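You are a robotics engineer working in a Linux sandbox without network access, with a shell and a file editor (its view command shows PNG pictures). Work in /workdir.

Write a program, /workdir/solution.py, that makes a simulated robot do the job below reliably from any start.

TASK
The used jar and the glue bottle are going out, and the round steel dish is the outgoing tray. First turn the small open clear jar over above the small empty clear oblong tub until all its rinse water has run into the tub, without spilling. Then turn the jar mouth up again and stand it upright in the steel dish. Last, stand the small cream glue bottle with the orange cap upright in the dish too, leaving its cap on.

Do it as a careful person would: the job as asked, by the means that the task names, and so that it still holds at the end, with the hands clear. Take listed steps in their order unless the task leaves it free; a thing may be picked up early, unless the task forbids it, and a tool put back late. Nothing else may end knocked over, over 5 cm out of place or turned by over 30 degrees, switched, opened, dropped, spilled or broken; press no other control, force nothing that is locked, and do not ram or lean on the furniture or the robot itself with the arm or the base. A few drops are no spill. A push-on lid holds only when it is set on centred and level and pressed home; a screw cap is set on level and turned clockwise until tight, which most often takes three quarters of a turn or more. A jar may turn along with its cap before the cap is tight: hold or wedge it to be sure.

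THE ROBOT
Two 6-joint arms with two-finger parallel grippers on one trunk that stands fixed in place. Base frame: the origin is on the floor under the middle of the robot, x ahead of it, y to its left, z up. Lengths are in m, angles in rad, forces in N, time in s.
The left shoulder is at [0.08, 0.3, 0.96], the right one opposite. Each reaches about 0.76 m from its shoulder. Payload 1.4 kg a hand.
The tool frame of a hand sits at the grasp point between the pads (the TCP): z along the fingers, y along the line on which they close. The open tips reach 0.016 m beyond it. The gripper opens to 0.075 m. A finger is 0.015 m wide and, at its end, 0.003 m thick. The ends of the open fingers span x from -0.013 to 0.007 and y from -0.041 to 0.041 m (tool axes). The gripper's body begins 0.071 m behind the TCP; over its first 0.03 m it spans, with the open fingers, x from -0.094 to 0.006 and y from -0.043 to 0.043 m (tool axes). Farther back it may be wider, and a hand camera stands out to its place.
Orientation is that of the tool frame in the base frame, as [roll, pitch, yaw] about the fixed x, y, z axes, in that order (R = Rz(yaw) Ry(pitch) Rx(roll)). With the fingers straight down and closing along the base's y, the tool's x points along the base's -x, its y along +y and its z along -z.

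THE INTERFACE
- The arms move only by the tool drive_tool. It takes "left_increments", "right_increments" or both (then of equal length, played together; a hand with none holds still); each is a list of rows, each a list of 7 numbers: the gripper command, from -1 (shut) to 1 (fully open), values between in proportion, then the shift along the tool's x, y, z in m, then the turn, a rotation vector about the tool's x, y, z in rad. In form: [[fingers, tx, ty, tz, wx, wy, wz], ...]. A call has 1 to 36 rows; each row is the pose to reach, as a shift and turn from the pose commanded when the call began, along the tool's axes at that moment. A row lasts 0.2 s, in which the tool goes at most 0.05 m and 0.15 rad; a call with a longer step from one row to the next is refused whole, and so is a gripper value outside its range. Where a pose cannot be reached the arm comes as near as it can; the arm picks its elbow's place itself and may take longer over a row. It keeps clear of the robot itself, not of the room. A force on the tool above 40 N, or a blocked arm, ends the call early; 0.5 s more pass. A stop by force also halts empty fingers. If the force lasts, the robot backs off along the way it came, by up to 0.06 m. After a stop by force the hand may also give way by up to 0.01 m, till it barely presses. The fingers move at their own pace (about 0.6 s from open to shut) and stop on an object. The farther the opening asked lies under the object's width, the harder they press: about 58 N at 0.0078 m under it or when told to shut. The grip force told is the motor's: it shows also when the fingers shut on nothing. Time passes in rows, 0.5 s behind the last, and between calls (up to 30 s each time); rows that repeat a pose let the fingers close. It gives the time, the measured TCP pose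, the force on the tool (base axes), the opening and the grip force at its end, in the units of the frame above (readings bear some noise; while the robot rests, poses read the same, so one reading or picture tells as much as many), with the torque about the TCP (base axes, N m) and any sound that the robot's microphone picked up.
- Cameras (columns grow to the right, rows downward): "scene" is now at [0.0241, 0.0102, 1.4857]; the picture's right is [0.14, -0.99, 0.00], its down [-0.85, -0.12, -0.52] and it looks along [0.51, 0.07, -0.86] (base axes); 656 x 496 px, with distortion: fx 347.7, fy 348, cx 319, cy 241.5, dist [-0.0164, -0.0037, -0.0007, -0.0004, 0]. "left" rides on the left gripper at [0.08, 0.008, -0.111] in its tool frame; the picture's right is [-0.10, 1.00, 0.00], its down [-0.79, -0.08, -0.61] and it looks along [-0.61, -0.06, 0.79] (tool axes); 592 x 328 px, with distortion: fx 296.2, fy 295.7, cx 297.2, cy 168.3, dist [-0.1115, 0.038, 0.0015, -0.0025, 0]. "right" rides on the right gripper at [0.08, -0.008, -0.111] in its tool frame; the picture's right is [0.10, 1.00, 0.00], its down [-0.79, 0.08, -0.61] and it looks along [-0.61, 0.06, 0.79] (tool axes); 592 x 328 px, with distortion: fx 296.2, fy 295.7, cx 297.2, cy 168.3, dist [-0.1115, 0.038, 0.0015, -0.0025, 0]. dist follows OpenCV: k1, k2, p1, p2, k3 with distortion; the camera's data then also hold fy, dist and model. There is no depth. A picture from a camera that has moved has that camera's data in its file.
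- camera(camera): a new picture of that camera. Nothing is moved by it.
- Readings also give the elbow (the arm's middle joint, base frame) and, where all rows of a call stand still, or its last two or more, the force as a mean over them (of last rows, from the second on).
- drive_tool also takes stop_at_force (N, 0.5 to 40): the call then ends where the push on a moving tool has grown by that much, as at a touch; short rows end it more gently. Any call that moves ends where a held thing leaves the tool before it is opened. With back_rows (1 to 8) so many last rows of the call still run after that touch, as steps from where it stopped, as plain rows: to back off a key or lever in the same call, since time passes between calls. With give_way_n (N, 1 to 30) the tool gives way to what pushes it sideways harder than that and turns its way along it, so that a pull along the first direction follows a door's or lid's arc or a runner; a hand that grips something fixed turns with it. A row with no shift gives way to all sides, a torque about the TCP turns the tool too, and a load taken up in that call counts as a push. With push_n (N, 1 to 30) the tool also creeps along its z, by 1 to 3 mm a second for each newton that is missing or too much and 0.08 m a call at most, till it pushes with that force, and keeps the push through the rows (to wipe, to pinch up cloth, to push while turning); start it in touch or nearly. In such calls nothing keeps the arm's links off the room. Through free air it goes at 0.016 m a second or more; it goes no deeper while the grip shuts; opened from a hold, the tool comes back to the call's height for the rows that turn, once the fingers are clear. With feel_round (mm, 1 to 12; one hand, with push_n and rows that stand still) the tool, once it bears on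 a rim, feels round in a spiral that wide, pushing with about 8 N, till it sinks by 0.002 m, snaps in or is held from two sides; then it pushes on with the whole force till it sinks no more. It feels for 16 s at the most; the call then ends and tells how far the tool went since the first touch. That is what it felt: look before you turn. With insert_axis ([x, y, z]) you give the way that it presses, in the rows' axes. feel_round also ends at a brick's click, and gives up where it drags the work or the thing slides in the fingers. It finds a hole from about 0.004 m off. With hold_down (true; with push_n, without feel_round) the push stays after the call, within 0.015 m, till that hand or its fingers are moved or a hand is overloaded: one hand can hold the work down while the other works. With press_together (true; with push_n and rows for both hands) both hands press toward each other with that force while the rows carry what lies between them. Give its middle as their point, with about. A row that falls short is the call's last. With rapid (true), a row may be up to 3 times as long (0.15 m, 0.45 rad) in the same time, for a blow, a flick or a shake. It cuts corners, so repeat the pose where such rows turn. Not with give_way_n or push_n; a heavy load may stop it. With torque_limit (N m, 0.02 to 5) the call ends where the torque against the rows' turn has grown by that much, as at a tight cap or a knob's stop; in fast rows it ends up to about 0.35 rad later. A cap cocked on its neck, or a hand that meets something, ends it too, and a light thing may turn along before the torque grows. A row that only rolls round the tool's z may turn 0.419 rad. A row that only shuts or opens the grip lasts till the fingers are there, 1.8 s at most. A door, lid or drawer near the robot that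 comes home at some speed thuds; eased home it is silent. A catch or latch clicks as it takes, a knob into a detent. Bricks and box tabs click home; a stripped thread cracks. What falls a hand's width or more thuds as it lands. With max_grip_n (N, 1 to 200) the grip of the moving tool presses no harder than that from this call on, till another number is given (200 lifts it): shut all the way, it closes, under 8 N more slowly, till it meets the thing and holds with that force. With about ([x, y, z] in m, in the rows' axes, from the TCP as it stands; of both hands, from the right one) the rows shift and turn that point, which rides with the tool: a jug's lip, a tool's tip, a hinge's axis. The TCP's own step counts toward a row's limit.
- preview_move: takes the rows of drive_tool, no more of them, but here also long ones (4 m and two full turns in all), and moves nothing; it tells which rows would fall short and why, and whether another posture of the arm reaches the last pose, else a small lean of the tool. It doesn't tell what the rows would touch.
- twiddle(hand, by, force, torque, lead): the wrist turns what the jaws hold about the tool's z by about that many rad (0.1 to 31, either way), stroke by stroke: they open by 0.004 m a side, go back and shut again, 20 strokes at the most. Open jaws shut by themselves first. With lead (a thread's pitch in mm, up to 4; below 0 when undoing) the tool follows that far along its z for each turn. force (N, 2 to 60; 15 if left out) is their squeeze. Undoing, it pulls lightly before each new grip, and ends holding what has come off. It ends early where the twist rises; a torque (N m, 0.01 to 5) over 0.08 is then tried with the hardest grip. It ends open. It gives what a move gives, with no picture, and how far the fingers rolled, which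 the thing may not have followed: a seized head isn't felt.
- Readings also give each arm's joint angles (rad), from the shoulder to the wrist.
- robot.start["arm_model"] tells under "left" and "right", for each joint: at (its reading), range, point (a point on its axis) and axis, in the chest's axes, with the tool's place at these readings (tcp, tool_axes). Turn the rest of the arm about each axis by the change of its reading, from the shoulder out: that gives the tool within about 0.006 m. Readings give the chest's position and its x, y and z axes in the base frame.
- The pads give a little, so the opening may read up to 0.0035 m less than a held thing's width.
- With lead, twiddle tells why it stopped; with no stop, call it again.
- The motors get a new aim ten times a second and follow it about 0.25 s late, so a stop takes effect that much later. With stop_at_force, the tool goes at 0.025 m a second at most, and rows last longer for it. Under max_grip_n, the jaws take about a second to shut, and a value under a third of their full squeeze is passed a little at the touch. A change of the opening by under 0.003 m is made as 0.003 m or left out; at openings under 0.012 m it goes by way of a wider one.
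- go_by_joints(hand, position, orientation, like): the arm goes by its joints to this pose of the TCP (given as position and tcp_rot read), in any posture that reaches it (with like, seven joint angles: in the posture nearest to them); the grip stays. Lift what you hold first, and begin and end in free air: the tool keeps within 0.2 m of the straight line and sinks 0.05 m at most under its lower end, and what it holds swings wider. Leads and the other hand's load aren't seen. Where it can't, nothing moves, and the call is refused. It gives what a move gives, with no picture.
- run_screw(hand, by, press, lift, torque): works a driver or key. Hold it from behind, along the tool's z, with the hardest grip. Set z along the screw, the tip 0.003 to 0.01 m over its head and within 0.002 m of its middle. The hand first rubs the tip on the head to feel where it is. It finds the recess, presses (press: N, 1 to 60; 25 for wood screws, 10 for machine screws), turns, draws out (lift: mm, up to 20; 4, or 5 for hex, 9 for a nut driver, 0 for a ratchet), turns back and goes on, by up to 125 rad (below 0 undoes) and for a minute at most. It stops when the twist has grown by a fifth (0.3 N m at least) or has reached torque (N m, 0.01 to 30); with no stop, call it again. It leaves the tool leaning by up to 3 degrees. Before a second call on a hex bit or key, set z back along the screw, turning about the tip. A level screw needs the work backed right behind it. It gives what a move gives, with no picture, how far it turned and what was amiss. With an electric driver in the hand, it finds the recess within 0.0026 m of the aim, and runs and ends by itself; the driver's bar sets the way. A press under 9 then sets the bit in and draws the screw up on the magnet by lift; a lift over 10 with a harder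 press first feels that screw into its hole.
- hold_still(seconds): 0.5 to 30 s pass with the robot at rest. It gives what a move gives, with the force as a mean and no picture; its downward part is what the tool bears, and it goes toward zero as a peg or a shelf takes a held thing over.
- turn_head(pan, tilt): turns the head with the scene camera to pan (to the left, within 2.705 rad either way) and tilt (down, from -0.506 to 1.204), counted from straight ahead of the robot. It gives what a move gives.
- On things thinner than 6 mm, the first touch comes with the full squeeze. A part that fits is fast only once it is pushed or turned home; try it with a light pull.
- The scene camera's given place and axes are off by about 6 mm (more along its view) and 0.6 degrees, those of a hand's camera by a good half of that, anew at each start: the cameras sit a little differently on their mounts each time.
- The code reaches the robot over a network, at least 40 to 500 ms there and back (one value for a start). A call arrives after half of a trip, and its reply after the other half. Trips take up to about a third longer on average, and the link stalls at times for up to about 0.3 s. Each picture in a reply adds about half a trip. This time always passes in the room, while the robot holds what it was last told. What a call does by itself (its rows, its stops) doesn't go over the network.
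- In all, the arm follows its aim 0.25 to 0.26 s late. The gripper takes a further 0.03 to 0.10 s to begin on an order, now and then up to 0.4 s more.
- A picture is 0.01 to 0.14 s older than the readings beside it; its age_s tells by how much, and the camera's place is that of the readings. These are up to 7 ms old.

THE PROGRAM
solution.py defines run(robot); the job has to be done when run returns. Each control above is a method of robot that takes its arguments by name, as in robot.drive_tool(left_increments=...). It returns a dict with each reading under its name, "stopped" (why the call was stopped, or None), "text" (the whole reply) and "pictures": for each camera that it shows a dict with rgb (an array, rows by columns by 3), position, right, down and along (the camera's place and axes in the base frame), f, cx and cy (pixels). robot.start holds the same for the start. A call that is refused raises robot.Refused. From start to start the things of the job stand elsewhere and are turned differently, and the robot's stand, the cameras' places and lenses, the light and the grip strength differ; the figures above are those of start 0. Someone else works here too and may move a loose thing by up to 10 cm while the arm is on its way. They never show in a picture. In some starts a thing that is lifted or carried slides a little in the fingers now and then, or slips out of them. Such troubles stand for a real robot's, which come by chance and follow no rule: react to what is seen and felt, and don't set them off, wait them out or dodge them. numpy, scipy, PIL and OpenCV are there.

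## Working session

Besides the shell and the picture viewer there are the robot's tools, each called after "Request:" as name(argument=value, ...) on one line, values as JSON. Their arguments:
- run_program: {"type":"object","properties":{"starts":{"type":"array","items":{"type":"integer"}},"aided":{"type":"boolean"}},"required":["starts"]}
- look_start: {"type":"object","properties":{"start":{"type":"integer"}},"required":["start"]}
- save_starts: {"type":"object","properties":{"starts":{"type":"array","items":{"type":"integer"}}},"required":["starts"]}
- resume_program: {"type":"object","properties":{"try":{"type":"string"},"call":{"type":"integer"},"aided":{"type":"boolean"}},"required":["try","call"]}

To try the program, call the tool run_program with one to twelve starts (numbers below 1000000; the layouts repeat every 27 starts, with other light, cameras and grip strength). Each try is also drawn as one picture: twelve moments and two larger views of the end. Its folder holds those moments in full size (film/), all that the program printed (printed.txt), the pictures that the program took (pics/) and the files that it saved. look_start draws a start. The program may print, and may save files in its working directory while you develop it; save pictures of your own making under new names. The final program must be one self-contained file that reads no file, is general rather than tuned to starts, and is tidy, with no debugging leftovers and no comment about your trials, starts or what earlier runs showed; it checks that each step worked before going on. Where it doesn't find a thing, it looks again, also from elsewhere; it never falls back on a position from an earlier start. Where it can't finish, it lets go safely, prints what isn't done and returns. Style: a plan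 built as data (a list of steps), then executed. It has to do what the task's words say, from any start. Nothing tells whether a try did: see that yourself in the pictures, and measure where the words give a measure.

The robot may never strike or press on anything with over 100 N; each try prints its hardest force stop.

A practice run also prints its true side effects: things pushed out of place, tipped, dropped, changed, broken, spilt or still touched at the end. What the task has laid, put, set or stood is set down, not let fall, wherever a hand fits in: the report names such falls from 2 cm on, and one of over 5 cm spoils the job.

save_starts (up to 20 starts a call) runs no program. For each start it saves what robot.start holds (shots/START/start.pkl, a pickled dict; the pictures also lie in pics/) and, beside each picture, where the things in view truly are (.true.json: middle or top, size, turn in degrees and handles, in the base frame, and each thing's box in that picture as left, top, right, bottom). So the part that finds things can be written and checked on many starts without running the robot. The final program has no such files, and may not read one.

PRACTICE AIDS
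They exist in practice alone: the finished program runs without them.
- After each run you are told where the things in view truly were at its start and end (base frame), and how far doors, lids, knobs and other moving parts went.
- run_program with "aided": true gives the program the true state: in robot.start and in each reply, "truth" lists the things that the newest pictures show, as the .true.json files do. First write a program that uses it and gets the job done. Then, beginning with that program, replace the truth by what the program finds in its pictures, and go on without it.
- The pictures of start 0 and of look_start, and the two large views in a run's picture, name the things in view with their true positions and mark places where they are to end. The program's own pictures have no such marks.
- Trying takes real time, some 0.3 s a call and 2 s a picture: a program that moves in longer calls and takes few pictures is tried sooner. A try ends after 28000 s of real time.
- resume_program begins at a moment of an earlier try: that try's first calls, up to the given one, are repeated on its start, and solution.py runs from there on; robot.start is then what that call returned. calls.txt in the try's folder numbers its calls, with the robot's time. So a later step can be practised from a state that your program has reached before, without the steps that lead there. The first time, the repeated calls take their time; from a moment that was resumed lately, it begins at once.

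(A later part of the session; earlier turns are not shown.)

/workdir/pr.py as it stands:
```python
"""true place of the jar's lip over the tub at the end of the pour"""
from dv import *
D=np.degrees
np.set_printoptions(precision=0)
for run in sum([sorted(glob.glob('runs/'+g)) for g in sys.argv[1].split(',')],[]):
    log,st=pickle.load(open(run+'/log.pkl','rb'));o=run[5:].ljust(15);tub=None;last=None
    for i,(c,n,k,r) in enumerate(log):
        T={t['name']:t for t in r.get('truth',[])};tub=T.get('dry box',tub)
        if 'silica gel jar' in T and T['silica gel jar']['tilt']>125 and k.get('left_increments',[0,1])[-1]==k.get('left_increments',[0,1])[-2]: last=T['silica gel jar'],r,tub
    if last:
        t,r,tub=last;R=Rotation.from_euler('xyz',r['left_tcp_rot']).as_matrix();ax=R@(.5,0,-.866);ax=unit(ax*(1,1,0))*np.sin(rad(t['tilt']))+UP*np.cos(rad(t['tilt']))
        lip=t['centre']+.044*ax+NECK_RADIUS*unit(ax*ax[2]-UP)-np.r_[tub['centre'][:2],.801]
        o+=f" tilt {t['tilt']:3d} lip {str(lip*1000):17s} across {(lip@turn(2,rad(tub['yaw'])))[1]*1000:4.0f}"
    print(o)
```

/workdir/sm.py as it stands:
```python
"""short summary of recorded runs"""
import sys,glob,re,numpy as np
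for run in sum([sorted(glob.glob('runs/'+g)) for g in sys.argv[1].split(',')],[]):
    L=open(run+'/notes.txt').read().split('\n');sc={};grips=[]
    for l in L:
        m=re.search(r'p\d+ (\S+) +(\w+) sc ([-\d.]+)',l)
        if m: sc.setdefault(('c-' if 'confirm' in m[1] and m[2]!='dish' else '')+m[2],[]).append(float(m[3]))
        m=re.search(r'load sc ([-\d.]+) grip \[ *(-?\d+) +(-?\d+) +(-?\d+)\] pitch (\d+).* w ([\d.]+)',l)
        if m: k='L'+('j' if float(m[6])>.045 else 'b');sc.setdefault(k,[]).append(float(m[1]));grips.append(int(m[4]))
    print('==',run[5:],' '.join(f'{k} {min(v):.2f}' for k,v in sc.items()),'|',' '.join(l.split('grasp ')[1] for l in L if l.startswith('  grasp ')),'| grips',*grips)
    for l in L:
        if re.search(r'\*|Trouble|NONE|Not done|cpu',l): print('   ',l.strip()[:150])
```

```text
truly, at the end (base frame, m): silica gel jar middle [0.385, -0.078, 0.798], turned -44.0 degrees; dry box middle [0.605, -0.095, 0.77], turned -19.0 degrees; nut dish top [0.397, -0.058, 0.754], turned -162.0 degrees; small glue bottle middle [0.417, -0.027, 0.809], turned -72.0 degrees; grey note card middle [0.433, -0.284, 0.84], its own corners [[0.367, -0.26, 0.746], [0.491, -0.247, 0.745], [0.499, -0.303, 0.936], [0.374, -0.315, 0.938]], 31% lying open; duct tape roll middle [0.45, -0.328, 0.824], turned 0.0 degrees; parts leaflet middle [0.493, -0.253, 0.849], its own corners [[0.361, -0.235, 0.744], [0.561, -0.343, 0.744], [0.564, -0.344, 0.954], [0.361, -0.225, 0.954]], 5% lying open; bubble mailer middle [0.493, -0.208, 0.894], its own corners [[0.394, -0.215, 0.744], [0.592, -0.215, 0.744], [0.592, -0.215, 1.044], [0.394, -0.215, 1.044]], 3% lying open; clear tool box middle [0.498, -0.282, 0.805], turned -90.0 degrees; near blue lid flap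 middle [0.502, -0.413, 0.841], turned to 222.0 degrees (shut 0.0, open 222.0); rear blue lid flap middle [0.494, -0.175, 0.83], turned to 258.0 degrees (shut 0.0, open 258.0); white gauge strip middle [0.468, -0.447, 0.741], its own corners [[0.432, -0.475, 0.74], [0.513, -0.439, 0.74], [0.504, -0.419, 0.74], [0.423, -0.455, 0.74]], 100% lying open; steel parts dish middle [0.397, -0.058, 0.761], turned -162.0 degrees; glue bottle cap middle [0.417, -0.027, 0.856], turned -72.0 degrees; big laptop s key middle [0.504, -0.6, 0.76], slid to -0.0 (shut 0.0, open 0.002); nozzle pack middle [0.678, 0.128, 0.749], turned -8.0 degrees
truly, parts that move: near blue lid flap turns from 0 (shut) to 222 (open) degrees: 222 at the start, 222 to 222 on the way, 222 at the end; rear blue lid flap turns from 0 (shut) to 258 (open) degrees: 258 at the start, 258 to 258 on the way, 258 at the end; big laptop s key slides from 0 (shut) to 2 (open) mm: -0 at the start, -0 to -0 on the way, -0 at the end; small printer start button slides from 0 (shut) to 2 (open) mm: -0 at the start, -0 to -0 on the way, -0 at the end; small printer arm slides from 6 (shut) to -130 (open) mm: -0 at the start, -0 to -0 on the way, -0 at the end; small printer head slides from -90 (shut) to 20 (open) mm: 0 at the start, 0 to 0 on the way, 0 at the end

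start 115: the program ran to its end; ended at 181 s after 120 calls; force stops 0; side effects: none; picture: runs/019_start115/film.png
truly, at the start (base frame, m): silica gel jar middle [0.38, 0.171, 0.784], turned 72.0 degrees; dry box middle [0.544, -0.001, 0.77], turned -117.0 degrees; nut dish top [0.341, -0.009, 0.754], turned -127.0 degrees; small glue bottle middle [0.275, 0.184, 0.795], turned 114.0 degrees; near blue lid flap middle [0.452, -0.363, 0.841], turned to 222.0 degrees (shut 0.0, open 222.0); duct tape roll middle [0.4, -0.278, 0.824], turned 0.0 degrees; white gauge strip middle [0.418, -0.397, 0.741], its own corners [[0.382, -0.425, 0.74], [0.463, -0.389, 0.74], [0.454, -0.369, 0.74], [0.373, -0.405, 0.74]], 100% lying open; glue bottle cap middle [0.275, 0.184, 0.842], turned 114.0 degrees; grey note card middle [0.383, -0.238, 0.842], its own corners [[0.318, -0.217, 0.745], [0.442, -0.207, 0.744], [0.447, -0.253, 0.939], [0.323, -0.263, 0.94]], 27% lying open; big laptop s key middle [0.454, -0.55, 0.76], slid to -0.0 (shut 0.0, open 0.002); clear tool box middle [0.448, -0.232, 0.805], turned -90.0 degrees; parts leaflet middle [0.443, -0.203, 0.849], its own corners [[0.311, -0.185, 0.744], [0.511, -0.293, 0.744], [0.514, -0.294, 0.954], [0.311, -0.175, 0.954]], 5% lying open; big laptop space key middle [0.419, -0.618, 0.76], slid to -0.0 (shut 0.0, open 0.002); bubble mailer middle [0.443, -0.158, 0.894], its own corners [[0.344, -0.165, 0.744], [0.542, -0.165, 0.744], [0.542, -0.165, 1.044], [0.344, -0.165, 1.044]], 3% lying open; big laptop middle [0.43, -0.663, 0.751], turned -89.0 degrees; nozzle pack middle [0.628, 0.178, 0.749], turned -8.0 degrees
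truly, at the end (base frame, m): silica gel jar middle [0.325, -0.023, 0.798], turned 31.0 degrees; dry box middle [0.544, -0.001, 0.77], turned -117.0 degrees; nut dish top [0.341, -0.009, 0.754], turned -127.0 degrees; small glue bottle middle [0.373, 0.016, 0.809], turned 86.0 degrees; near blue lid flap middle [0.452, -0.363, 0.841], turned to 222.0 degrees (shut 0.0, open 222.0); duct tape roll middle [0.4, -0.278, 0.824], turned 0.0 degrees; white gauge strip middle [0.418, -0.397, 0.741], its own corners [[0.382, -0.425, 0.74], [0.463, -0.389, 0.74], [0.454, -0.369, 0.74], [0.373, -0.405, 0.74]], 100% lying open; grey note card middle [0.383, -0.238, 0.842], its own corners [[0.318, -0.217, 0.745], [0.442, -0.207, 0.744], [0.447, -0.253, 0.939], [0.323, -0.263, 0.94]], 27% lying open; big laptop s key middle [0.454, -0.55, 0.76], slid to -0.0 (shut 0.0, open 0.002); clear tool box middle [0.448, -0.232, 0.805], turned -90.0 degrees; parts leaflet middle [0.443, -0.203, 0.849], its own corners [[0.311, -0.185, 0.744], [0.511, -0.293, 0.744], [0.514, -0.294, 0.954], [0.311, -0.175, 0.954]], 5% lying open; big laptop space key middle [0.419, -0.618, 0.76], slid to -0.0 (shut 0.0, open 0.002); bubble mailer middle [0.443, -0.158, 0.894], its own corners [[0.344, -0.165, 0.744], [0.542, -0.165, 0.744], [0.542, -0.165, 1.044], [0.344, -0.165, 1.044]], 3% lying open; big laptop middle [0.43, -0.663, 0.751], turned -89.0 degrees; glue bottle cap middle [0.373, 0.016, 0.856], turned 86.0 degrees; rear blue lid flap middle [0.444, -0.125, 0.83], turned to 258.0 degrees (shut 0.0, open 258.0)
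truly, parts that move: near blue lid flap turns from 0 (shut) to 222 (open) degrees: 222 at the start, 222 to 222 on the way, 222 at the end; big laptop s key slides from 0 (shut) to 2 (open) mm: -0 at the start, -0 to -0 on the way, -0 at the end; big laptop space key slides from 0 (shut) to 2 (open) mm: -0 at the start, -0 to -0 on the way, -0 at the end; rear blue lid flap turns from 0 (shut) to 258 (open) degrees: 258 at the start, 258 to 258 on the way, 258 at the end; small printer start button slides from 0 (shut) to 2 (open) mm: -0 at the start, -0 to -0 on the way, -0 at the end; small printer arm slides from 6 (shut) to -130 (open) mm: -0 at the start, -0 to -0 on the way, -0 at the end; small printer head slides from -90 (shut) to 20 (open) mm: 0 at the start, 0 to 0 on the way, 0 at the end; big laptop p key slides from 0 (shut) to 2 (open) mm: -0 at the start, -0 to -0 on the way, -0 at the end

start 116: the program ran to its end; ended at 191 s after 128 calls; force stops 0; side effects: something was spilt; picture: runs/019_start116/film.png
truly, at the start (base frame, m): silica gel jar middle [0.488, 0.161, 0.784], turned -174.0 degrees; dry box middle [0.568, -0.068, 0.77], turned -112.0 degrees; nut dish top [0.365, -0.068, 0.754], turned 119.0 degrees; small glue bottle middle [0.429, 0.087, 0.795], turned -27.0 degrees; grey note card middle [0.383, -0.285, 0.84], its own corners [[0.317, -0.262, 0.746], [0.441, -0.249, 0.744], [0.448, -0.303, 0.937], [0.324, -0.315, 0.938]], 31% lying open; duct tape roll middle [0.4, -0.328, 0.824], turned 0.0 degrees; parts leaflet middle [0.443, -0.253, 0.849], its own corners [[0.311, -0.235, 0.744], [0.511, -0.343, 0.744], [0.515, -0.344, 0.954], [0.311, -0.225, 0.954]], 6% lying open; bubble mailer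 middle [0.443, -0.208, 0.894], its own corners [[0.344, -0.215, 0.744], [0.542, -0.215, 0.744], [0.542, -0.215, 1.044], [0.344, -0.215, 1.044]], 3% lying open; clear tool box middle [0.448, -0.282, 0.805], turned -90.0 degrees; near blue lid flap middle [0.452, -0.413, 0.841], turned to 222.0 degrees (shut 0.0, open 222.0); rear blue lid flap middle [0.444, -0.175, 0.83], turned to 258.0 degrees (shut 0.0, open 258.0); glue bottle cap middle [0.429, 0.087, 0.842], turned -27.0 degrees; white gauge strip middle [0.418, -0.447, 0.741], its own corners [[0.382, -0.475, 0.74], [0.463, -0.439, 0.74], [0.454, -0.419, 0.74], [0.373, -0.455, 0.74]], 100% lying open; steel parts dish middle [0.365, -0.068, 0.761], turned 119.0 degrees; nozzle pack middle [0.628, 0.128, 0.749], turned -8.0 degrees; big laptop escape key middle [0.504, -0.549, 0.76], slid to -0.0 (shut 0.0, open 0.002)
truly, at the end (base frame, m): silica gel jar middle [0.348, -0.086, 0.798], turned 152.0 degrees; dry box middle [0.568, -0.068, 0.77], turned -111.0 degrees; nut dish top [0.365, -0.068, 0.754], turned 119.0 degrees; small glue bottle middle [0.39, -0.043, 0.809], turned 151.0 degrees; grey note card middle [0.383, -0.285, 0.84], its own corners [[0.317, -0.262, 0.746], [0.441, -0.249, 0.744], [0.448, -0.303, 0.937], [0.324, -0.315, 0.938]], 31% lying open; duct tape roll middle [0.4, -0.328, 0.824], turned 0.0 degrees; parts leaflet middle [0.443, -0.253, 0.849], its own corners [[0.311, -0.235, 0.744], [0.511, -0.343, 0.744], [0.515, -0.344, 0.954], [0.311, -0.225, 0.954]], 6% lying open; bubble mailer middle [0.443, -0.208, 0.894], its own corners [[0.344, -0.215, 0.744], [0.542, -0.215, 0.744], [0.542, -0.215, 1.044], [0.344, -0.215, 1.044]], 3% lying open; clear tool box middle [0.448, -0.282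, 0.805], turned -90.0 degrees; near blue lid flap middle [0.452, -0.413, 0.841], turned to 222.0 degrees (shut 0.0, open 222.0); rear blue lid flap middle [0.444, -0.175, 0.83], turned to 258.0 degrees (shut 0.0, open 258.0); white gauge strip middle [0.418, -0.447, 0.741], its own corners [[0.382, -0.475, 0.74], [0.463, -0.439, 0.74], [0.454, -0.419, 0.74], [0.373, -0.455, 0.74]], 100% lying open; glue bottle cap middle [0.39, -0.043, 0.856], turned 151.0 degrees; steel parts dish middle [0.365, -0.068, 0.761], turned 119.0 degrees; big laptop escape key middle [0.504, -0.549, 0.76], slid to -0.0 (shut 0.0, open 0.002); nozzle pack middle [0.628, 0.128, 0.749], turned -8.0 degrees
truly, parts that move: near blue lid flap turns from 0 (shut) to 222 (open) degrees: 222 at the start, 222 to 222 on the way, 222 at the end; rear blue lid flap turns from 0 (shut) to 258 (open) degrees: 258 at the start, 258 to 258 on the way, 258 at the end; big laptop escape key slides from 0 (shut) to 2 (open) mm: -0 at the start, -0 to -0 on the way, -0 at the end; small printer start button slides from 0 (shut) to 2 (open) mm: -0 at the start, -0 to -0 on the way, -0 at the end; small printer arm slides from 6 (shut) to -130 (open) mm: -0 at the start, -0 to -0 on the way, -0 at the end; small printer head slides from -90 (shut) to 20 (open) mm: 0 at the start, 0 to 0 on the way, 0 at the end; big laptop s key slides from 0 (shut) to 2 (open) mm: -0 at the start, -0 to -0 on the way, -0 at the end; big laptop power button slides from 0 (shut) to 1 (open) mm: -0 at the start, -0 to -0 on the way, -0 at the end

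start 118: the program ran to its end; ended at 162 s after 93 calls; force stops 0; side effects: none; picture: runs/019_start118/film.png
truly, at the start (base frame, m): silica gel jar middle [0.509, 0.22, 0.784], turned 138.0 degrees; dry box middle [0.538, -0.003, 0.77], turned 64.0 degrees; nut dish top [0.337, 0.004, 0.754], turned 86.0 degrees; small glue bottle middle [0.395, 0.138, 0.795], turned 14.0 degrees; near blue lid flap middle [0.452, -0.363, 0.841], turned to 222.0 degrees (shut 0.0, open 222.0); duct tape roll middle [0.4, -0.278, 0.824], turned 0.0 degrees; white gauge strip middle [0.418, -0.397, 0.741], its own corners [[0.382, -0.425, 0.74], [0.463, -0.389, 0.74], [0.454, -0.369, 0.74], [0.373, -0.405, 0.74]], 100% lying open; glue bottle cap middle [0.395, 0.138, 0.842], turned 14.0 degrees; grey note card middle [0.383, -0.238, 0.842], its own corners [[0.318, -0.217, 0.745], [0.442, -0.207, 0.744], [0.447, -0.253, 0.939], [0.323, -0.263, 0.94]], 27% lying open; big laptop s key middle [0.454, -0.55, 0.76], slid to -0.0 (shut 0.0, open 0.002); clear tool box middle [0.448, -0.232, 0.805], turned -90.0 degrees; parts leaflet middle [0.443, -0.203, 0.849], its own corners [[0.311, -0.185, 0.744], [0.511, -0.293, 0.744], [0.514, -0.294, 0.954], [0.311, -0.175, 0.954]], 5% lying open; big laptop space key middle [0.419, -0.618, 0.76], slid to -0.0 (shut 0.0, open 0.002); bubble mailer middle [0.443, -0.158, 0.894], its own corners [[0.344, -0.165, 0.744], [0.542, -0.165, 0.744], [0.542, -0.165, 1.044], [0.344, -0.165, 1.044]], 3% lying open; fuse case middle [0.555, -0.244, 0.774], turned -90.0 degrees; big laptop middle [0.43, -0.663, 0.751], turned -89.0 degrees
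truly, at the end (base frame, m): silica gel jar middle [0.319, -0.012, 0.798], turned 89.0 degrees; dry box middle [0.538, -0.003, 0.77], turned 64.0 degrees; nut dish top [0.337, 0.004, 0.754], turned 86.0 degrees; small glue bottle middle [0.365, 0.029, 0.809], turned -176.0 degrees; near blue lid flap middle [0.452, -0.363, 0.841], turned to 222.0 degrees (shut 0.0, open 222.0); duct tape roll middle [0.4, -0.278, 0.824], turned 0.0 degrees; white gauge strip middle [0.418, -0.397, 0.741], its own corners [[0.382, -0.425, 0.74], [0.463, -0.389, 0.74], [0.454, -0.369, 0.74], [0.373, -0.405, 0.74]], 100% lying open; grey note card middle [0.383, -0.238, 0.842], its own corners [[0.318, -0.217, 0.745], [0.442, -0.207, 0.744], [0.447, -0.253, 0.939], [0.323, -0.263, 0.94]], 27% lying open; big laptop s key middle [0.454, -0.55, 0.76], slid to -0.0 (shut 0.0, open 0.002); clear tool box middle [0.448, -0.232, 0.805], turned -90.0 degrees; parts leaflet middle [0.443, -0.203, 0.849], its own corners [[0.311, -0.185, 0.744], [0.511, -0.293, 0.744], [0.514, -0.294, 0.954], [0.311, -0.175, 0.954]], 5% lying open; big laptop space key middle [0.419, -0.618, 0.76], slid to -0.0 (shut 0.0, open 0.002); bubble mailer middle [0.443, -0.158, 0.894], its own corners [[0.344, -0.165, 0.744], [0.542, -0.165, 0.744], [0.542, -0.165, 1.044], [0.344, -0.165, 1.044]], 3% lying open; glue bottle cap middle [0.365, 0.029, 0.856], turned -176.0 degrees; big laptop middle [0.43, -0.663, 0.751], turned -89.0 degrees; rear blue lid flap middle [0.444, -0.125, 0.83], turned to 258.0 degrees (shut 0.0, open 258.0)
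truly, parts that move: near blue lid flap turns from 0 (shut) to 222 (open) degrees: 222 at the start, 222 to 222 on the way, 222 at the end; big laptop s key slides from 0 (shut) to 2 (open) mm: -0 at the start, -0 to -0 on the way, -0 at the end; big laptop space key slides from 0 (shut) to 2 (open) mm: -0 at the start, -0 to -0 on the way, -0 at the end; rear blue lid flap turns from 0 (shut) to 258 (open) degrees: 258 at the start, 258 to 258 on the way, 258 at the end; small printer start button slides from 0 (shut) to 2 (open) mm: -0 at the start, -0 to -0 on the way, -0 at the end; small printer head slides from -90 (shut) to 20 (open) mm: 0 at the start, 0 to 0 on the way, 0 at the end

start 120: the program ran to its end; ended at 149 s after 93 calls; force stops 0; side effects: none; picture: runs/019_start120/film.png
truly, at the start (base frame, m): silica gel jar middle [0.553, 0.192, 0.784], turned 81.0 degrees; dry box middle [0.558, -0.005, 0.77], turned -88.0 degrees; nut dish top [0.374, 0.099, 0.754], turned 169.0 degrees; small glue bottle middle [0.37, 0.216, 0.795], turned -180.0 degrees; glue bottle cap middle [0.37, 0.216, 0.842], turned -180.0 degrees; grey note card middle [0.436, -0.235, 0.841], its own corners [[0.37, -0.212, 0.746], [0.494, -0.2, 0.744], [0.501, -0.253, 0.937], [0.377, -0.264, 0.938]], 30% lying open; duct tape roll middle [0.45, -0.278, 0.824], turned 0.0 degrees; parts leaflet middle [0.493, -0.203, 0.849], its own corners [[0.361, -0.185, 0.744], [0.561, -0.293, 0.744], [0.565, -0.294, 0.954], [0.361, -0.175, 0.954]], 5% lying open; bubble mailer middle [0.493, -0.158, 0.894], its own corners [[0.394, -0.165, 0.744], [0.592, -0.165, 0.744], [0.592, -0.165, 1.044], [0.394, -0.165, 1.044]], 3% lying open; clear tool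 box middle [0.498, -0.232, 0.805], turned -90.0 degrees; rear blue lid flap middle [0.494, -0.125, 0.83], turned to 258.0 degrees (shut 0.0, open 258.0); near blue lid flap middle [0.502, -0.363, 0.841], turned to 222.0 degrees (shut 0.0, open 222.0); steel parts dish middle [0.374, 0.099, 0.761], turned 169.0 degrees; white gauge strip middle [0.468, -0.397, 0.741], its own corners [[0.432, -0.425, 0.74], [0.513, -0.389, 0.74], [0.504, -0.369, 0.74], [0.423, -0.405, 0.74]], 100% lying open; nozzle pack middle [0.678, 0.178, 0.749], turned -8.0 degrees; big laptop s key middle [0.504, -0.55, 0.76], slid to -0.0 (shut 0.0, open 0.002)
truly, at the end (base frame, m): silica gel jar middle [0.39, 0.116, 0.798], turned -144.0 degrees; dry box middle [0.558, -0.005, 0.77], turned -88.0 degrees; nut dish top [0.374, 0.099, 0.754], turned 169.0 degrees; small glue bottle middle [0.347, 0.081, 0.809], turned -50.0 degrees; grey note card middle [0.436, -0.235, 0.841], its own corners [[0.37, -0.212, 0.746], [0.494, -0.2, 0.744], [0.501, -0.253, 0.937], [0.377, -0.264, 0.938]], 30% lying open; duct tape roll middle [0.45, -0.278, 0.824], turned 0.0 degrees; parts leaflet middle [0.493, -0.203, 0.849], its own corners [[0.361, -0.185, 0.744], [0.561, -0.293, 0.744], [0.565, -0.294, 0.954], [0.361, -0.175, 0.954]], 5% lying open; bubble mailer middle [0.493, -0.158, 0.894], its own corners [[0.394, -0.165, 0.744], [0.592, -0.165, 0.744], [0.592, -0.165, 1.044], [0.394, -0.165, 1.044]], 3% lying open; clear tool box middle [0.498, -0.232, 0.805], turned -90.0 degrees; rear blue lid flap middle [0.494, -0.125, 0.83], turned to 258.0 degrees (shut 0.0, open 258.0); near blue lid flap middle [0.502, -0.363, 0.841], turned to 222.0 degrees (shut 0.0, open 222.0); glue bottle cap middle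 [0.347, 0.081, 0.856], turned -50.0 degrees; white gauge strip middle [0.468, -0.397, 0.741], its own corners [[0.432, -0.425, 0.74], [0.513, -0.389, 0.74], [0.504, -0.369, 0.74], [0.423, -0.405, 0.74]], 100% lying open; steel parts dish middle [0.374, 0.099, 0.761], turned 169.0 degrees; nozzle pack middle [0.678, 0.178, 0.749], turned -8.0 degrees; big laptop s key middle [0.504, -0.55, 0.76], slid to -0.0 (shut 0.0, open 0.002)
truly, parts that move: rear blue lid flap turns from 0 (shut) to 258 (open) degrees: 258 at the start, 258 to 258 on the way, 258 at the end; near blue lid flap turns from 0 (shut) to 222 (open) degrees: 222 at the start, 222 to 222 on the way, 222 at the end; big laptop s key slides from 0 (shut) to 2 (open) mm: -0 at the start, -0 to -0 on the way, -0 at the end; small printer arm slides from 6 (shut) to -130 (open) mm: -0 at the start, -0 to -0 on the way, -0 at the end; small printer start button slides from 0 (shut) to 2 (open) mm: -0 at the start, -0 to -0 on the way, -0 at the end; small printer head slides from -90 (shut) to 20 (open) mm: 0 at the start, 0 to 0 on the way, 0 at the end; big laptop space key slides from 0 (shut) to 2 (open) mm: -0 at the start, -0 to -0 on the way, -0 at the end

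start 121: the program ran to its end; ended at 207 s after 132 calls; force stops 0; side effects: none; picture: runs/019_start121/film.png
truly, at the start (base frame, m): silica gel jar middle [0.589, 0.139, 0.784], turned -13.0 degrees; dry box middle [0.667, -0.037, 0.77], turned 142.0 degrees; nut dish top [0.482, 0.001, 0.754], turned 180.0 degrees; small glue bottle middle [0.413, 0.165, 0.795], turned -131.0 degrees; glue bottle cap middle [0.413, 0.165, 0.842], turned -131.0 degrees; grey note card middle [0.483, -0.288, 0.842], its own corners [[0.418, -0.267, 0.745], [0.542, -0.257, 0.744], [0.547, -0.303, 0.939], [0.423, -0.313, 0.94]], 27% lying open; duct tape roll middle [0.5, -0.328, 0.824], turned 0.0 degrees; parts leaflet middle [0.543, -0.253, 0.849], its own corners [[0.411, -0.235, 0.744], [0.611, -0.343, 0.744], [0.614, -0.344, 0.954], [0.411, -0.225, 0.954]], 5% lying open; bubble mailer middle [0.543, -0.208, 0.894], its own corners [[0.444, -0.215, 0.744], [0.642, -0.215, 0.744], [0.642, -0.215, 1.044], [0.444, -0.215, 1.044]], 3% lying open; clear tool box middle [0.548, -0.282, 0.805], turned -90.0 degrees; near blue lid flap middle [0.552, -0.413, 0.841], turned to 222.0 degrees (shut 0.0, open 222.0); rear blue lid flap middle [0.544, -0.175, 0.83], turned to 258.0 degrees (shut 0.0, open 258.0); steel parts dish middle [0.482, 0.001, 0.761], turned 180.0 degrees; nozzle pack middle [0.728, 0.128, 0.749], turned -8.0 degrees; big laptop s key middle [0.554, -0.6, 0.76], slid to -0.0 (shut 0.0, open 0.002); big laptop space key middle [0.519, -0.668, 0.76], slid to -0.0 (shut 0.0, open 0.002)
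truly, at the end (base frame, m): silica gel jar middle [0.475, -0.02, 0.798], turned -30.0 degrees; dry box middle [0.667, -0.037, 0.77], turned 142.0 degrees; nut dish top [0.482, 0.001, 0.754], turned 180.0 degrees; small glue bottle middle [0.498, 0.035, 0.809], turned -137.0 degrees; grey note card middle [0.483, -0.288, 0.842], its own corners [[0.418, -0.267, 0.745], [0.542, -0.257, 0.744], [0.547, -0.303, 0.939], [0.423, -0.313, 0.94]], 27% lying open; duct tape roll middle [0.5, -0.328, 0.824], turned 0.0 degrees; parts leaflet middle [0.543, -0.253, 0.849], its own corners [[0.411, -0.235, 0.744], [0.611, -0.343, 0.744], [0.614, -0.344, 0.954], [0.411, -0.225, 0.954]], 5% lying open; bubble mailer middle [0.543, -0.208, 0.894], its own corners [[0.444, -0.215, 0.744], [0.642, -0.215, 0.744], [0.642, -0.215, 1.044], [0.444, -0.215, 1.044]], 3% lying open; clear tool box middle [0.548, -0.282, 0.805], turned -90.0 degrees; near blue lid flap middle [0.552, -0.413, 0.841], turned to 222.0 degrees (shut 0.0, open 222.0); rear blue lid flap middle [0.544, -0.175, 0.83], turned to 258.0 degrees (shut 0.0, open 258.0); glue bottle cap middle [0.498, 0.035, 0.856], turned -137.0 degrees; steel parts dish middle [0.482, 0.001, 0.761], turned 180.0 degrees; big laptop s key middle [0.554, -0.6, 0.76], slid to -0.0 (shut 0.0, open 0.002); nozzle pack middle [0.728, 0.128, 0.749], turned -8.0 degrees; big laptop space key middle [0.519, -0.668, 0.76], slid to -0.0 (shut 0.0, open 0.002)
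truly, parts that move: near blue lid flap turns from 0 (shut) to 222 (open) degrees: 222 at the start, 222 to 222 on the way, 222 at the end; rear blue lid flap turns from 0 (shut) to 258 (open) degrees: 258 at the start, 258 to 258 on the way, 258 at the end; big laptop s key slides from 0 (shut) to 2 (open) mm: -0 at the start, -0 to -0 on the way, -0 at the end; big laptop space key slides from 0 (shut) to 2 (open) mm: -0 at the start, -0 to -0 on the way, -0 at the end; small printer start button slides from 0 (shut) to 2 (open) mm: -0 at the start, -0 to -0 on the way, -0 at the end; small printer arm slides from 6 (shut) to -130 (open) mm: -0 at the start, -0 to -0 on the way, -0 at the end; small printer head slides from -90 (shut) to 20 (open) mm: 0 at the start, 0 to 0 on the way, 0 at the end

start 122: the program ran to its end; ended at 213 s after 110 calls; force stops 0; side effects: none; picture: runs/019_start122/film.png
truly, at the start (base frame, m): silica gel jar middle [0.582, 0.155, 0.784], turned 9.0 degrees; dry box middle [0.59, -0.052, 0.77], turned -80.0 degrees; nut dish top [0.433, -0.004, 0.754], turned -85.0 degrees; small glue bottle middle [0.353, 0.175, 0.795], turned -132.0 degrees; grey note card middle [0.435, -0.286, 0.841], its own corners [[0.369, -0.264, 0.746], [0.493, -0.252, 0.744], [0.5, -0.303, 0.937], [0.376, -0.314, 0.939]], 30% lying open; glue bottle cap middle [0.353, 0.175, 0.842], turned -132.0 degrees; duct tape roll middle [0.45, -0.328, 0.824], turned 0.0 degrees; parts leaflet middle [0.493, -0.253, 0.849], its own corners [[0.361, -0.235, 0.744], [0.561, -0.343, 0.744], [0.564, -0.344, 0.954], [0.361, -0.225, 0.954]], 5% lying open; bubble mailer middle [0.493, -0.208, 0.894], its own corners [[0.394,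 -0.215, 0.744], [0.592, -0.215, 0.744], [0.592, -0.215, 1.044], [0.394, -0.215, 1.044]], 3% lying open; clear tool box middle [0.498, -0.282, 0.805], turned -90.0 degrees; near blue lid flap middle [0.502, -0.413, 0.841], turned to 222.0 degrees (shut 0.0, open 222.0); rear blue lid flap middle [0.494, -0.175, 0.83], turned to 258.0 degrees (shut 0.0, open 258.0); white gauge strip middle [0.468, -0.447, 0.741], its own corners [[0.432, -0.475, 0.74], [0.513, -0.439, 0.74], [0.504, -0.419, 0.74], [0.423, -0.455, 0.74]], 100% lying open; steel parts dish middle [0.433, -0.004, 0.761], turned -85.0 degrees; nozzle pack middle [0.678, 0.128, 0.749], turned -8.0 degrees; big laptop escape key middle [0.554, -0.549, 0.76], slid to -0.0 (shut 0.0, open 0.002)
truly, at the end (base frame, m): silica gel jar middle [0.452, 0.009, 0.798], turned -14.0 degrees; dry box middle [0.59, -0.052, 0.77], turned -80.0 degrees; nut dish top [0.433, -0.004, 0.754], turned -85.0 degrees; small glue bottle middle [0.409, -0.022, 0.809], turned 7.0 degrees; grey note card middle [0.435, -0.286, 0.841], its own corners [[0.369, -0.264, 0.746], [0.493, -0.252, 0.744], [0.5, -0.303, 0.937], [0.376, -0.314, 0.939]], 30% lying open; duct tape roll middle [0.45, -0.328, 0.824], turned 0.0 degrees; parts leaflet middle [0.493, -0.253, 0.849], its own corners [[0.361, -0.235, 0.744], [0.561, -0.343, 0.744], [0.564, -0.344, 0.954], [0.361, -0.225, 0.954]], 5% lying open; bubble mailer middle [0.493, -0.208, 0.894], its own corners [[0.394, -0.215, 0.744], [0.592, -0.215, 0.744], [0.592, -0.215, 1.044], [0.394, -0.215, 1.044]], 3% lying open; clear tool box middle [0.498, -0.282, 0.805], turned -90.0 degrees; near blue lid flap middle [0.502, -0.413, 0.841], turned to 222.0 degrees (shut 0.0, open 222.0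); rear blue lid flap middle [0.494, -0.175, 0.83], turned to 258.0 degrees (shut 0.0, open 258.0); white gauge strip middle [0.468, -0.447, 0.741], its own corners [[0.432, -0.475, 0.74], [0.513, -0.439, 0.74], [0.504, -0.419, 0.74], [0.423, -0.455, 0.74]], 100% lying open; glue bottle cap middle [0.409, -0.022, 0.856], turned 7.0 degrees; steel parts dish middle [0.433, -0.004, 0.761], turned -85.0 degrees; big laptop escape key middle [0.554, -0.549, 0.76], slid to -0.0 (shut 0.0, open 0.002); big laptop s key middle [0.504, -0.6, 0.76], slid to -0.0 (shut 0.0, open 0.002)
truly, parts that move: near blue lid flap turns from 0 (shut) to 222 (open) degrees: 222 at the start, 222 to 222 on the way, 222 at the end; rear blue lid flap turns from 0 (shut) to 258 (open) degrees: 258 at the start, 258 to 258 on the way, 258 at the end; big laptop escape key slides from 0 (shut) to 2 (open) mm: -0 at the start, -0 to -0 on the way, -0 at the end; small printer start button slides from 0 (shut) to 2 (open) mm: -0 at the start, -0 to -0 on the way, -0 at the end; small printer head slides from -90 (shut) to 20 (open) mm: 0 at the start, 0 to 0 on the way, 0 at the end; small printer arm slides from 6 (shut) to -130 (open) mm: -0 at the start, -0 to -0 on the way, -0 at the end; big laptop s key slides from 0 (shut) to 2 (open) mm: -0 at the start, -0 to -0 on the way, -0 at the end
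```

```bash
cd /workdir; python3 sm.py '019_*' | cut -c1-230; python3 pr.py '019_*'
```

```text
== 019_start108 jar 0.36 Lj 0.36 tub 0.29 dish 0.34 c-jar 0.33 bottle 0.34 Lb 0.34 c-bottle 0.50 | jar 120 az 85 bottle 120 az -120 bottle 120 az -120 bottle 120 az -120 bottle 120 az -120 bottle 120 az -120 | grips 31 34 30 23 30
    * moved jar [ 0.477 -0.049  0.798] -> [ 0.474 -0.048  0.798] tilt 0 call 50
    Trouble while trying to take the glue bottle: the hand does not settle over the bottle
    Trouble while trying to take the glue bottle: the hand does not settle over the bottle
    Trouble while trying to take the glue bottle: the hand does not settle over the bottle
    Trouble while trying to take the glue bottle: the hand does not settle over the bottle
    cpu 27 calls 146 seats {'jar': [-8, -25], 'bottle': [15, 34]} true {'jar': [-9, -22], 'bottle': [15, 37]}
== 019_start109 jar 0.33 Lj 0.33 tub 0.35 dish 0.29 c-jar 0.32 bottle 0.41 Lb 0.30 c-bottle 0.50 | jar 120 az 90 jar 120 az 90 bottle 100 az -125 | grips 65 32 32 34 36 35 36 35 35 76 76 75 76 76
    Trouble while trying to take the jar: the jar slid in the fingers
    cpu 21 calls 115 seats {'jar': [-7, -19], 'bottle': [12, 45]} true {'jar': [-6, -21], 'bottle': [13, 43]}
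== 019_start110 jar 0.37 Lj 0.39 tub 0.27 dish 0.31 c-jar 0.32 bottle 0.35 Lb 0.34 c-bottle 0.48 | jar 120 az 90 bottle 100 az 75 | grips 32 32 31 35 35 34 34 34 62 61 61 62 61
    cpu 17 calls 89 seats {'jar': [25, 13], 'bottle': [-27, -22]} true {'jar': [19, 12], 'bottle': [-27, -23]}
== 019_start111 jar 0.37 Lj 0.37 tub 0.30 dish 0.29 c-jar 0.29 bottle 0.29 Lb 0.26 c-bottle 0.40 | jar 120 az 90 bottle 90 az 75 | grips 33 35 30 35 35 34 35 35 60 65 60 60 60
    cpu 17 calls 96 seats {'jar': [-10, -18], 'bottle': [24, 31]} true {'jar': [-11, -18], 'bottle': [22, 28]}
== 019_start113 jar 0.36 Lj 0.38 tub 0.29 dish 0.31 c-jar 0.28 bottle 0.38 Lb 0.21 c-bottle 0.42 | jar 120 az 90 bottle 90 az -80 | grips 30 27 31 27 27 28 28 27 53 54 55 84 55 62 56 56
    Trouble while trying to stand the glue bottle in the dish: the hand does not settle over the dish
    cpu 20 calls 102 seats {'jar': [-9, -14], 'bottle': [27, 39]} true {'jar': [-13, -18], 'bottle': [24, 36]}
== 019_start114 jar 0.30 Lj 0.38 tub 0.29 dish 0.28 c-jar 0.31 bottle 0.42 Lb 0.28 c-bottle 0.47 | jar 120 az -125 bottle 100 az -125 | grips 35 36 33 36 34 33 31 31 33 64 63 61 63 64
    cpu 18 calls 91 seats {'jar': [-10, -18], 'bottle': [21, 33]} true {'jar': [-12, -20], 'bottle': [20, 31]}
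== 019_start115 jar 0.33 Lj 0.34 tub 0.31 dish 0.28 c-jar 0.26 bottle 0.28 Lb 0.28 c-bottle 0.32 | jar 120 az 80 bottle 90 az 60 bottle 90 az 60 | grips 35 33 32 33 35 35 36 35 59 60 58 61 59
    * stopped 71 stopped in row 9 (left hand): the held thing left the tool; the commanded pose is now the measured one
    Trouble while trying to take the glue bottle: stopped in row 9 (left hand): the held thing left the tool; the commanded pose is now the measured one
    cpu 22 calls 120 seats {'jar': [-17, -13], 'bottle': [34, 25]} true {'jar': [-16, -14], 'bottle': [32, 25]}
== 019_start116 jar 0.34 Lj 0.37 tub 0.33 dish 0.29 c-jar 0.41 bottle 0.38 Lb 0.28 c-bottle 0.36 | jar 120 az 85 bottle 90 az -135 bottle 90 az -135 | grips 35 39 35 38 43 45 42 43 80 57 59 60 60 60 59
    Trouble while trying to take the glue bottle: the bottle slid in the fingers
    cpu 25 calls 128 seats {'jar': [-18, -16], 'bottle': [30, 28]} true {'jar': [-17, -18], 'bottle': [25, 25]}
== 019_start118 jar 0.36 Lj 0.39 tub 0.35 dish 0.31 c-jar 0.31 bottle 0.39 Lb 0.30 c-bottle 0.39 | jar 120 az 95 bottle 90 az -125 | grips 34 34 34 33 34 36 34 33 62 57 58 63 63
    cpu 17 calls 93 seats {'jar': [-17, -14], 'bottle': [29, 27]} true {'jar': [-18, -16], 'bottle': [28, 25]}
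== 019_start120 jar 0.32 Lj 0.39 tub 0.35 dish 0.31 c-jar 0.31 bottle 0.24 Lb 0.25 c-bottle 0.48 | jar 120 az 95 bottle 90 az 90 | grips 32 30 30 24 33 32 31 31 63 63 64 64 56
    cpu 18 calls 93 seats {'jar': [16, 18], 'bottle': [-25, -17]} true {'jar': [16, 17], 'bottle': [-27, -18]}
== 019_start121 jar 0.36 Lj 0.34 tub 0.29 dish 0.32 c-jar 0.40 bottle 0.32 Lb 0.33 c-bottle 0.50 | jar 120 az 95 jar 120 az 100 jar 120 az 95 bottle 110 az 80 | grips 70 32 31 31 30 33 31 30 31 31 60 60 60 58 59
    Trouble while trying to take the jar: the jar slid in the fingers
    Trouble while trying to take the jar: the hand does not settle over the jar
    * moved jar [ 0.478 -0.021  0.798] -> [ 0.475 -0.02   0.798] tilt 0 call 90
    cpu 23 calls 132 seats {'jar': [-9, -20], 'bottle': [16, 38]} true {'jar': [-7, -21], 'bottle': [16, 34]}
== 019_start122 jar 0.34 Lj 0.38 tub 0.24 dish 0.32 c-jar 0.32 bottle 0.29 Lb 0.18 c-bottle 0.46 | jar 120 az -135 bottle 100 az 75 | grips 32 44 44 44 44 43 44 43 44 59 70 63 61 84 61 61 63 60
    Trouble while trying to stand the glue bottle in the dish: the hand does not settle over the dish
    cpu 20 calls 110 seats {'jar': [23, 14], 'bottle': [-25, -16]} true {'jar': [19, 13], 'bottle': [-24, -18]}
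019_start108    tilt 142 lip [ -1.  -0. 142.]  across   -0
019_start109    tilt 142 lip [  0.  -0. 144.]  across   -0
019_start110    tilt 142 lip [  1.  -2. 146.]  across    2
019_start111    tilt 141 lip [  7.  -1. 140.]  across    7
019_start113    tilt 138 lip [  4.  -3. 164.]  across   -0
019_start114    tilt 142 lip [ -1.  -9. 143.]  across   -9
019_start115    tilt 142 lip [  9.  -3. 169.]  across    9
019_start116    tilt 139 lip [ -4.  -7. 165.]  across   -1
019_start118    tilt 139 lip [  9.  -5. 173.]  across  -10
019_start120    tilt 139 lip [  4.  -3. 186.]  across    4
019_start121    tilt 141 lip [ -2.  -8. 149.]  across    8
019_start122    tilt 140 lip [  5.  -4. 158.]  across    5
```

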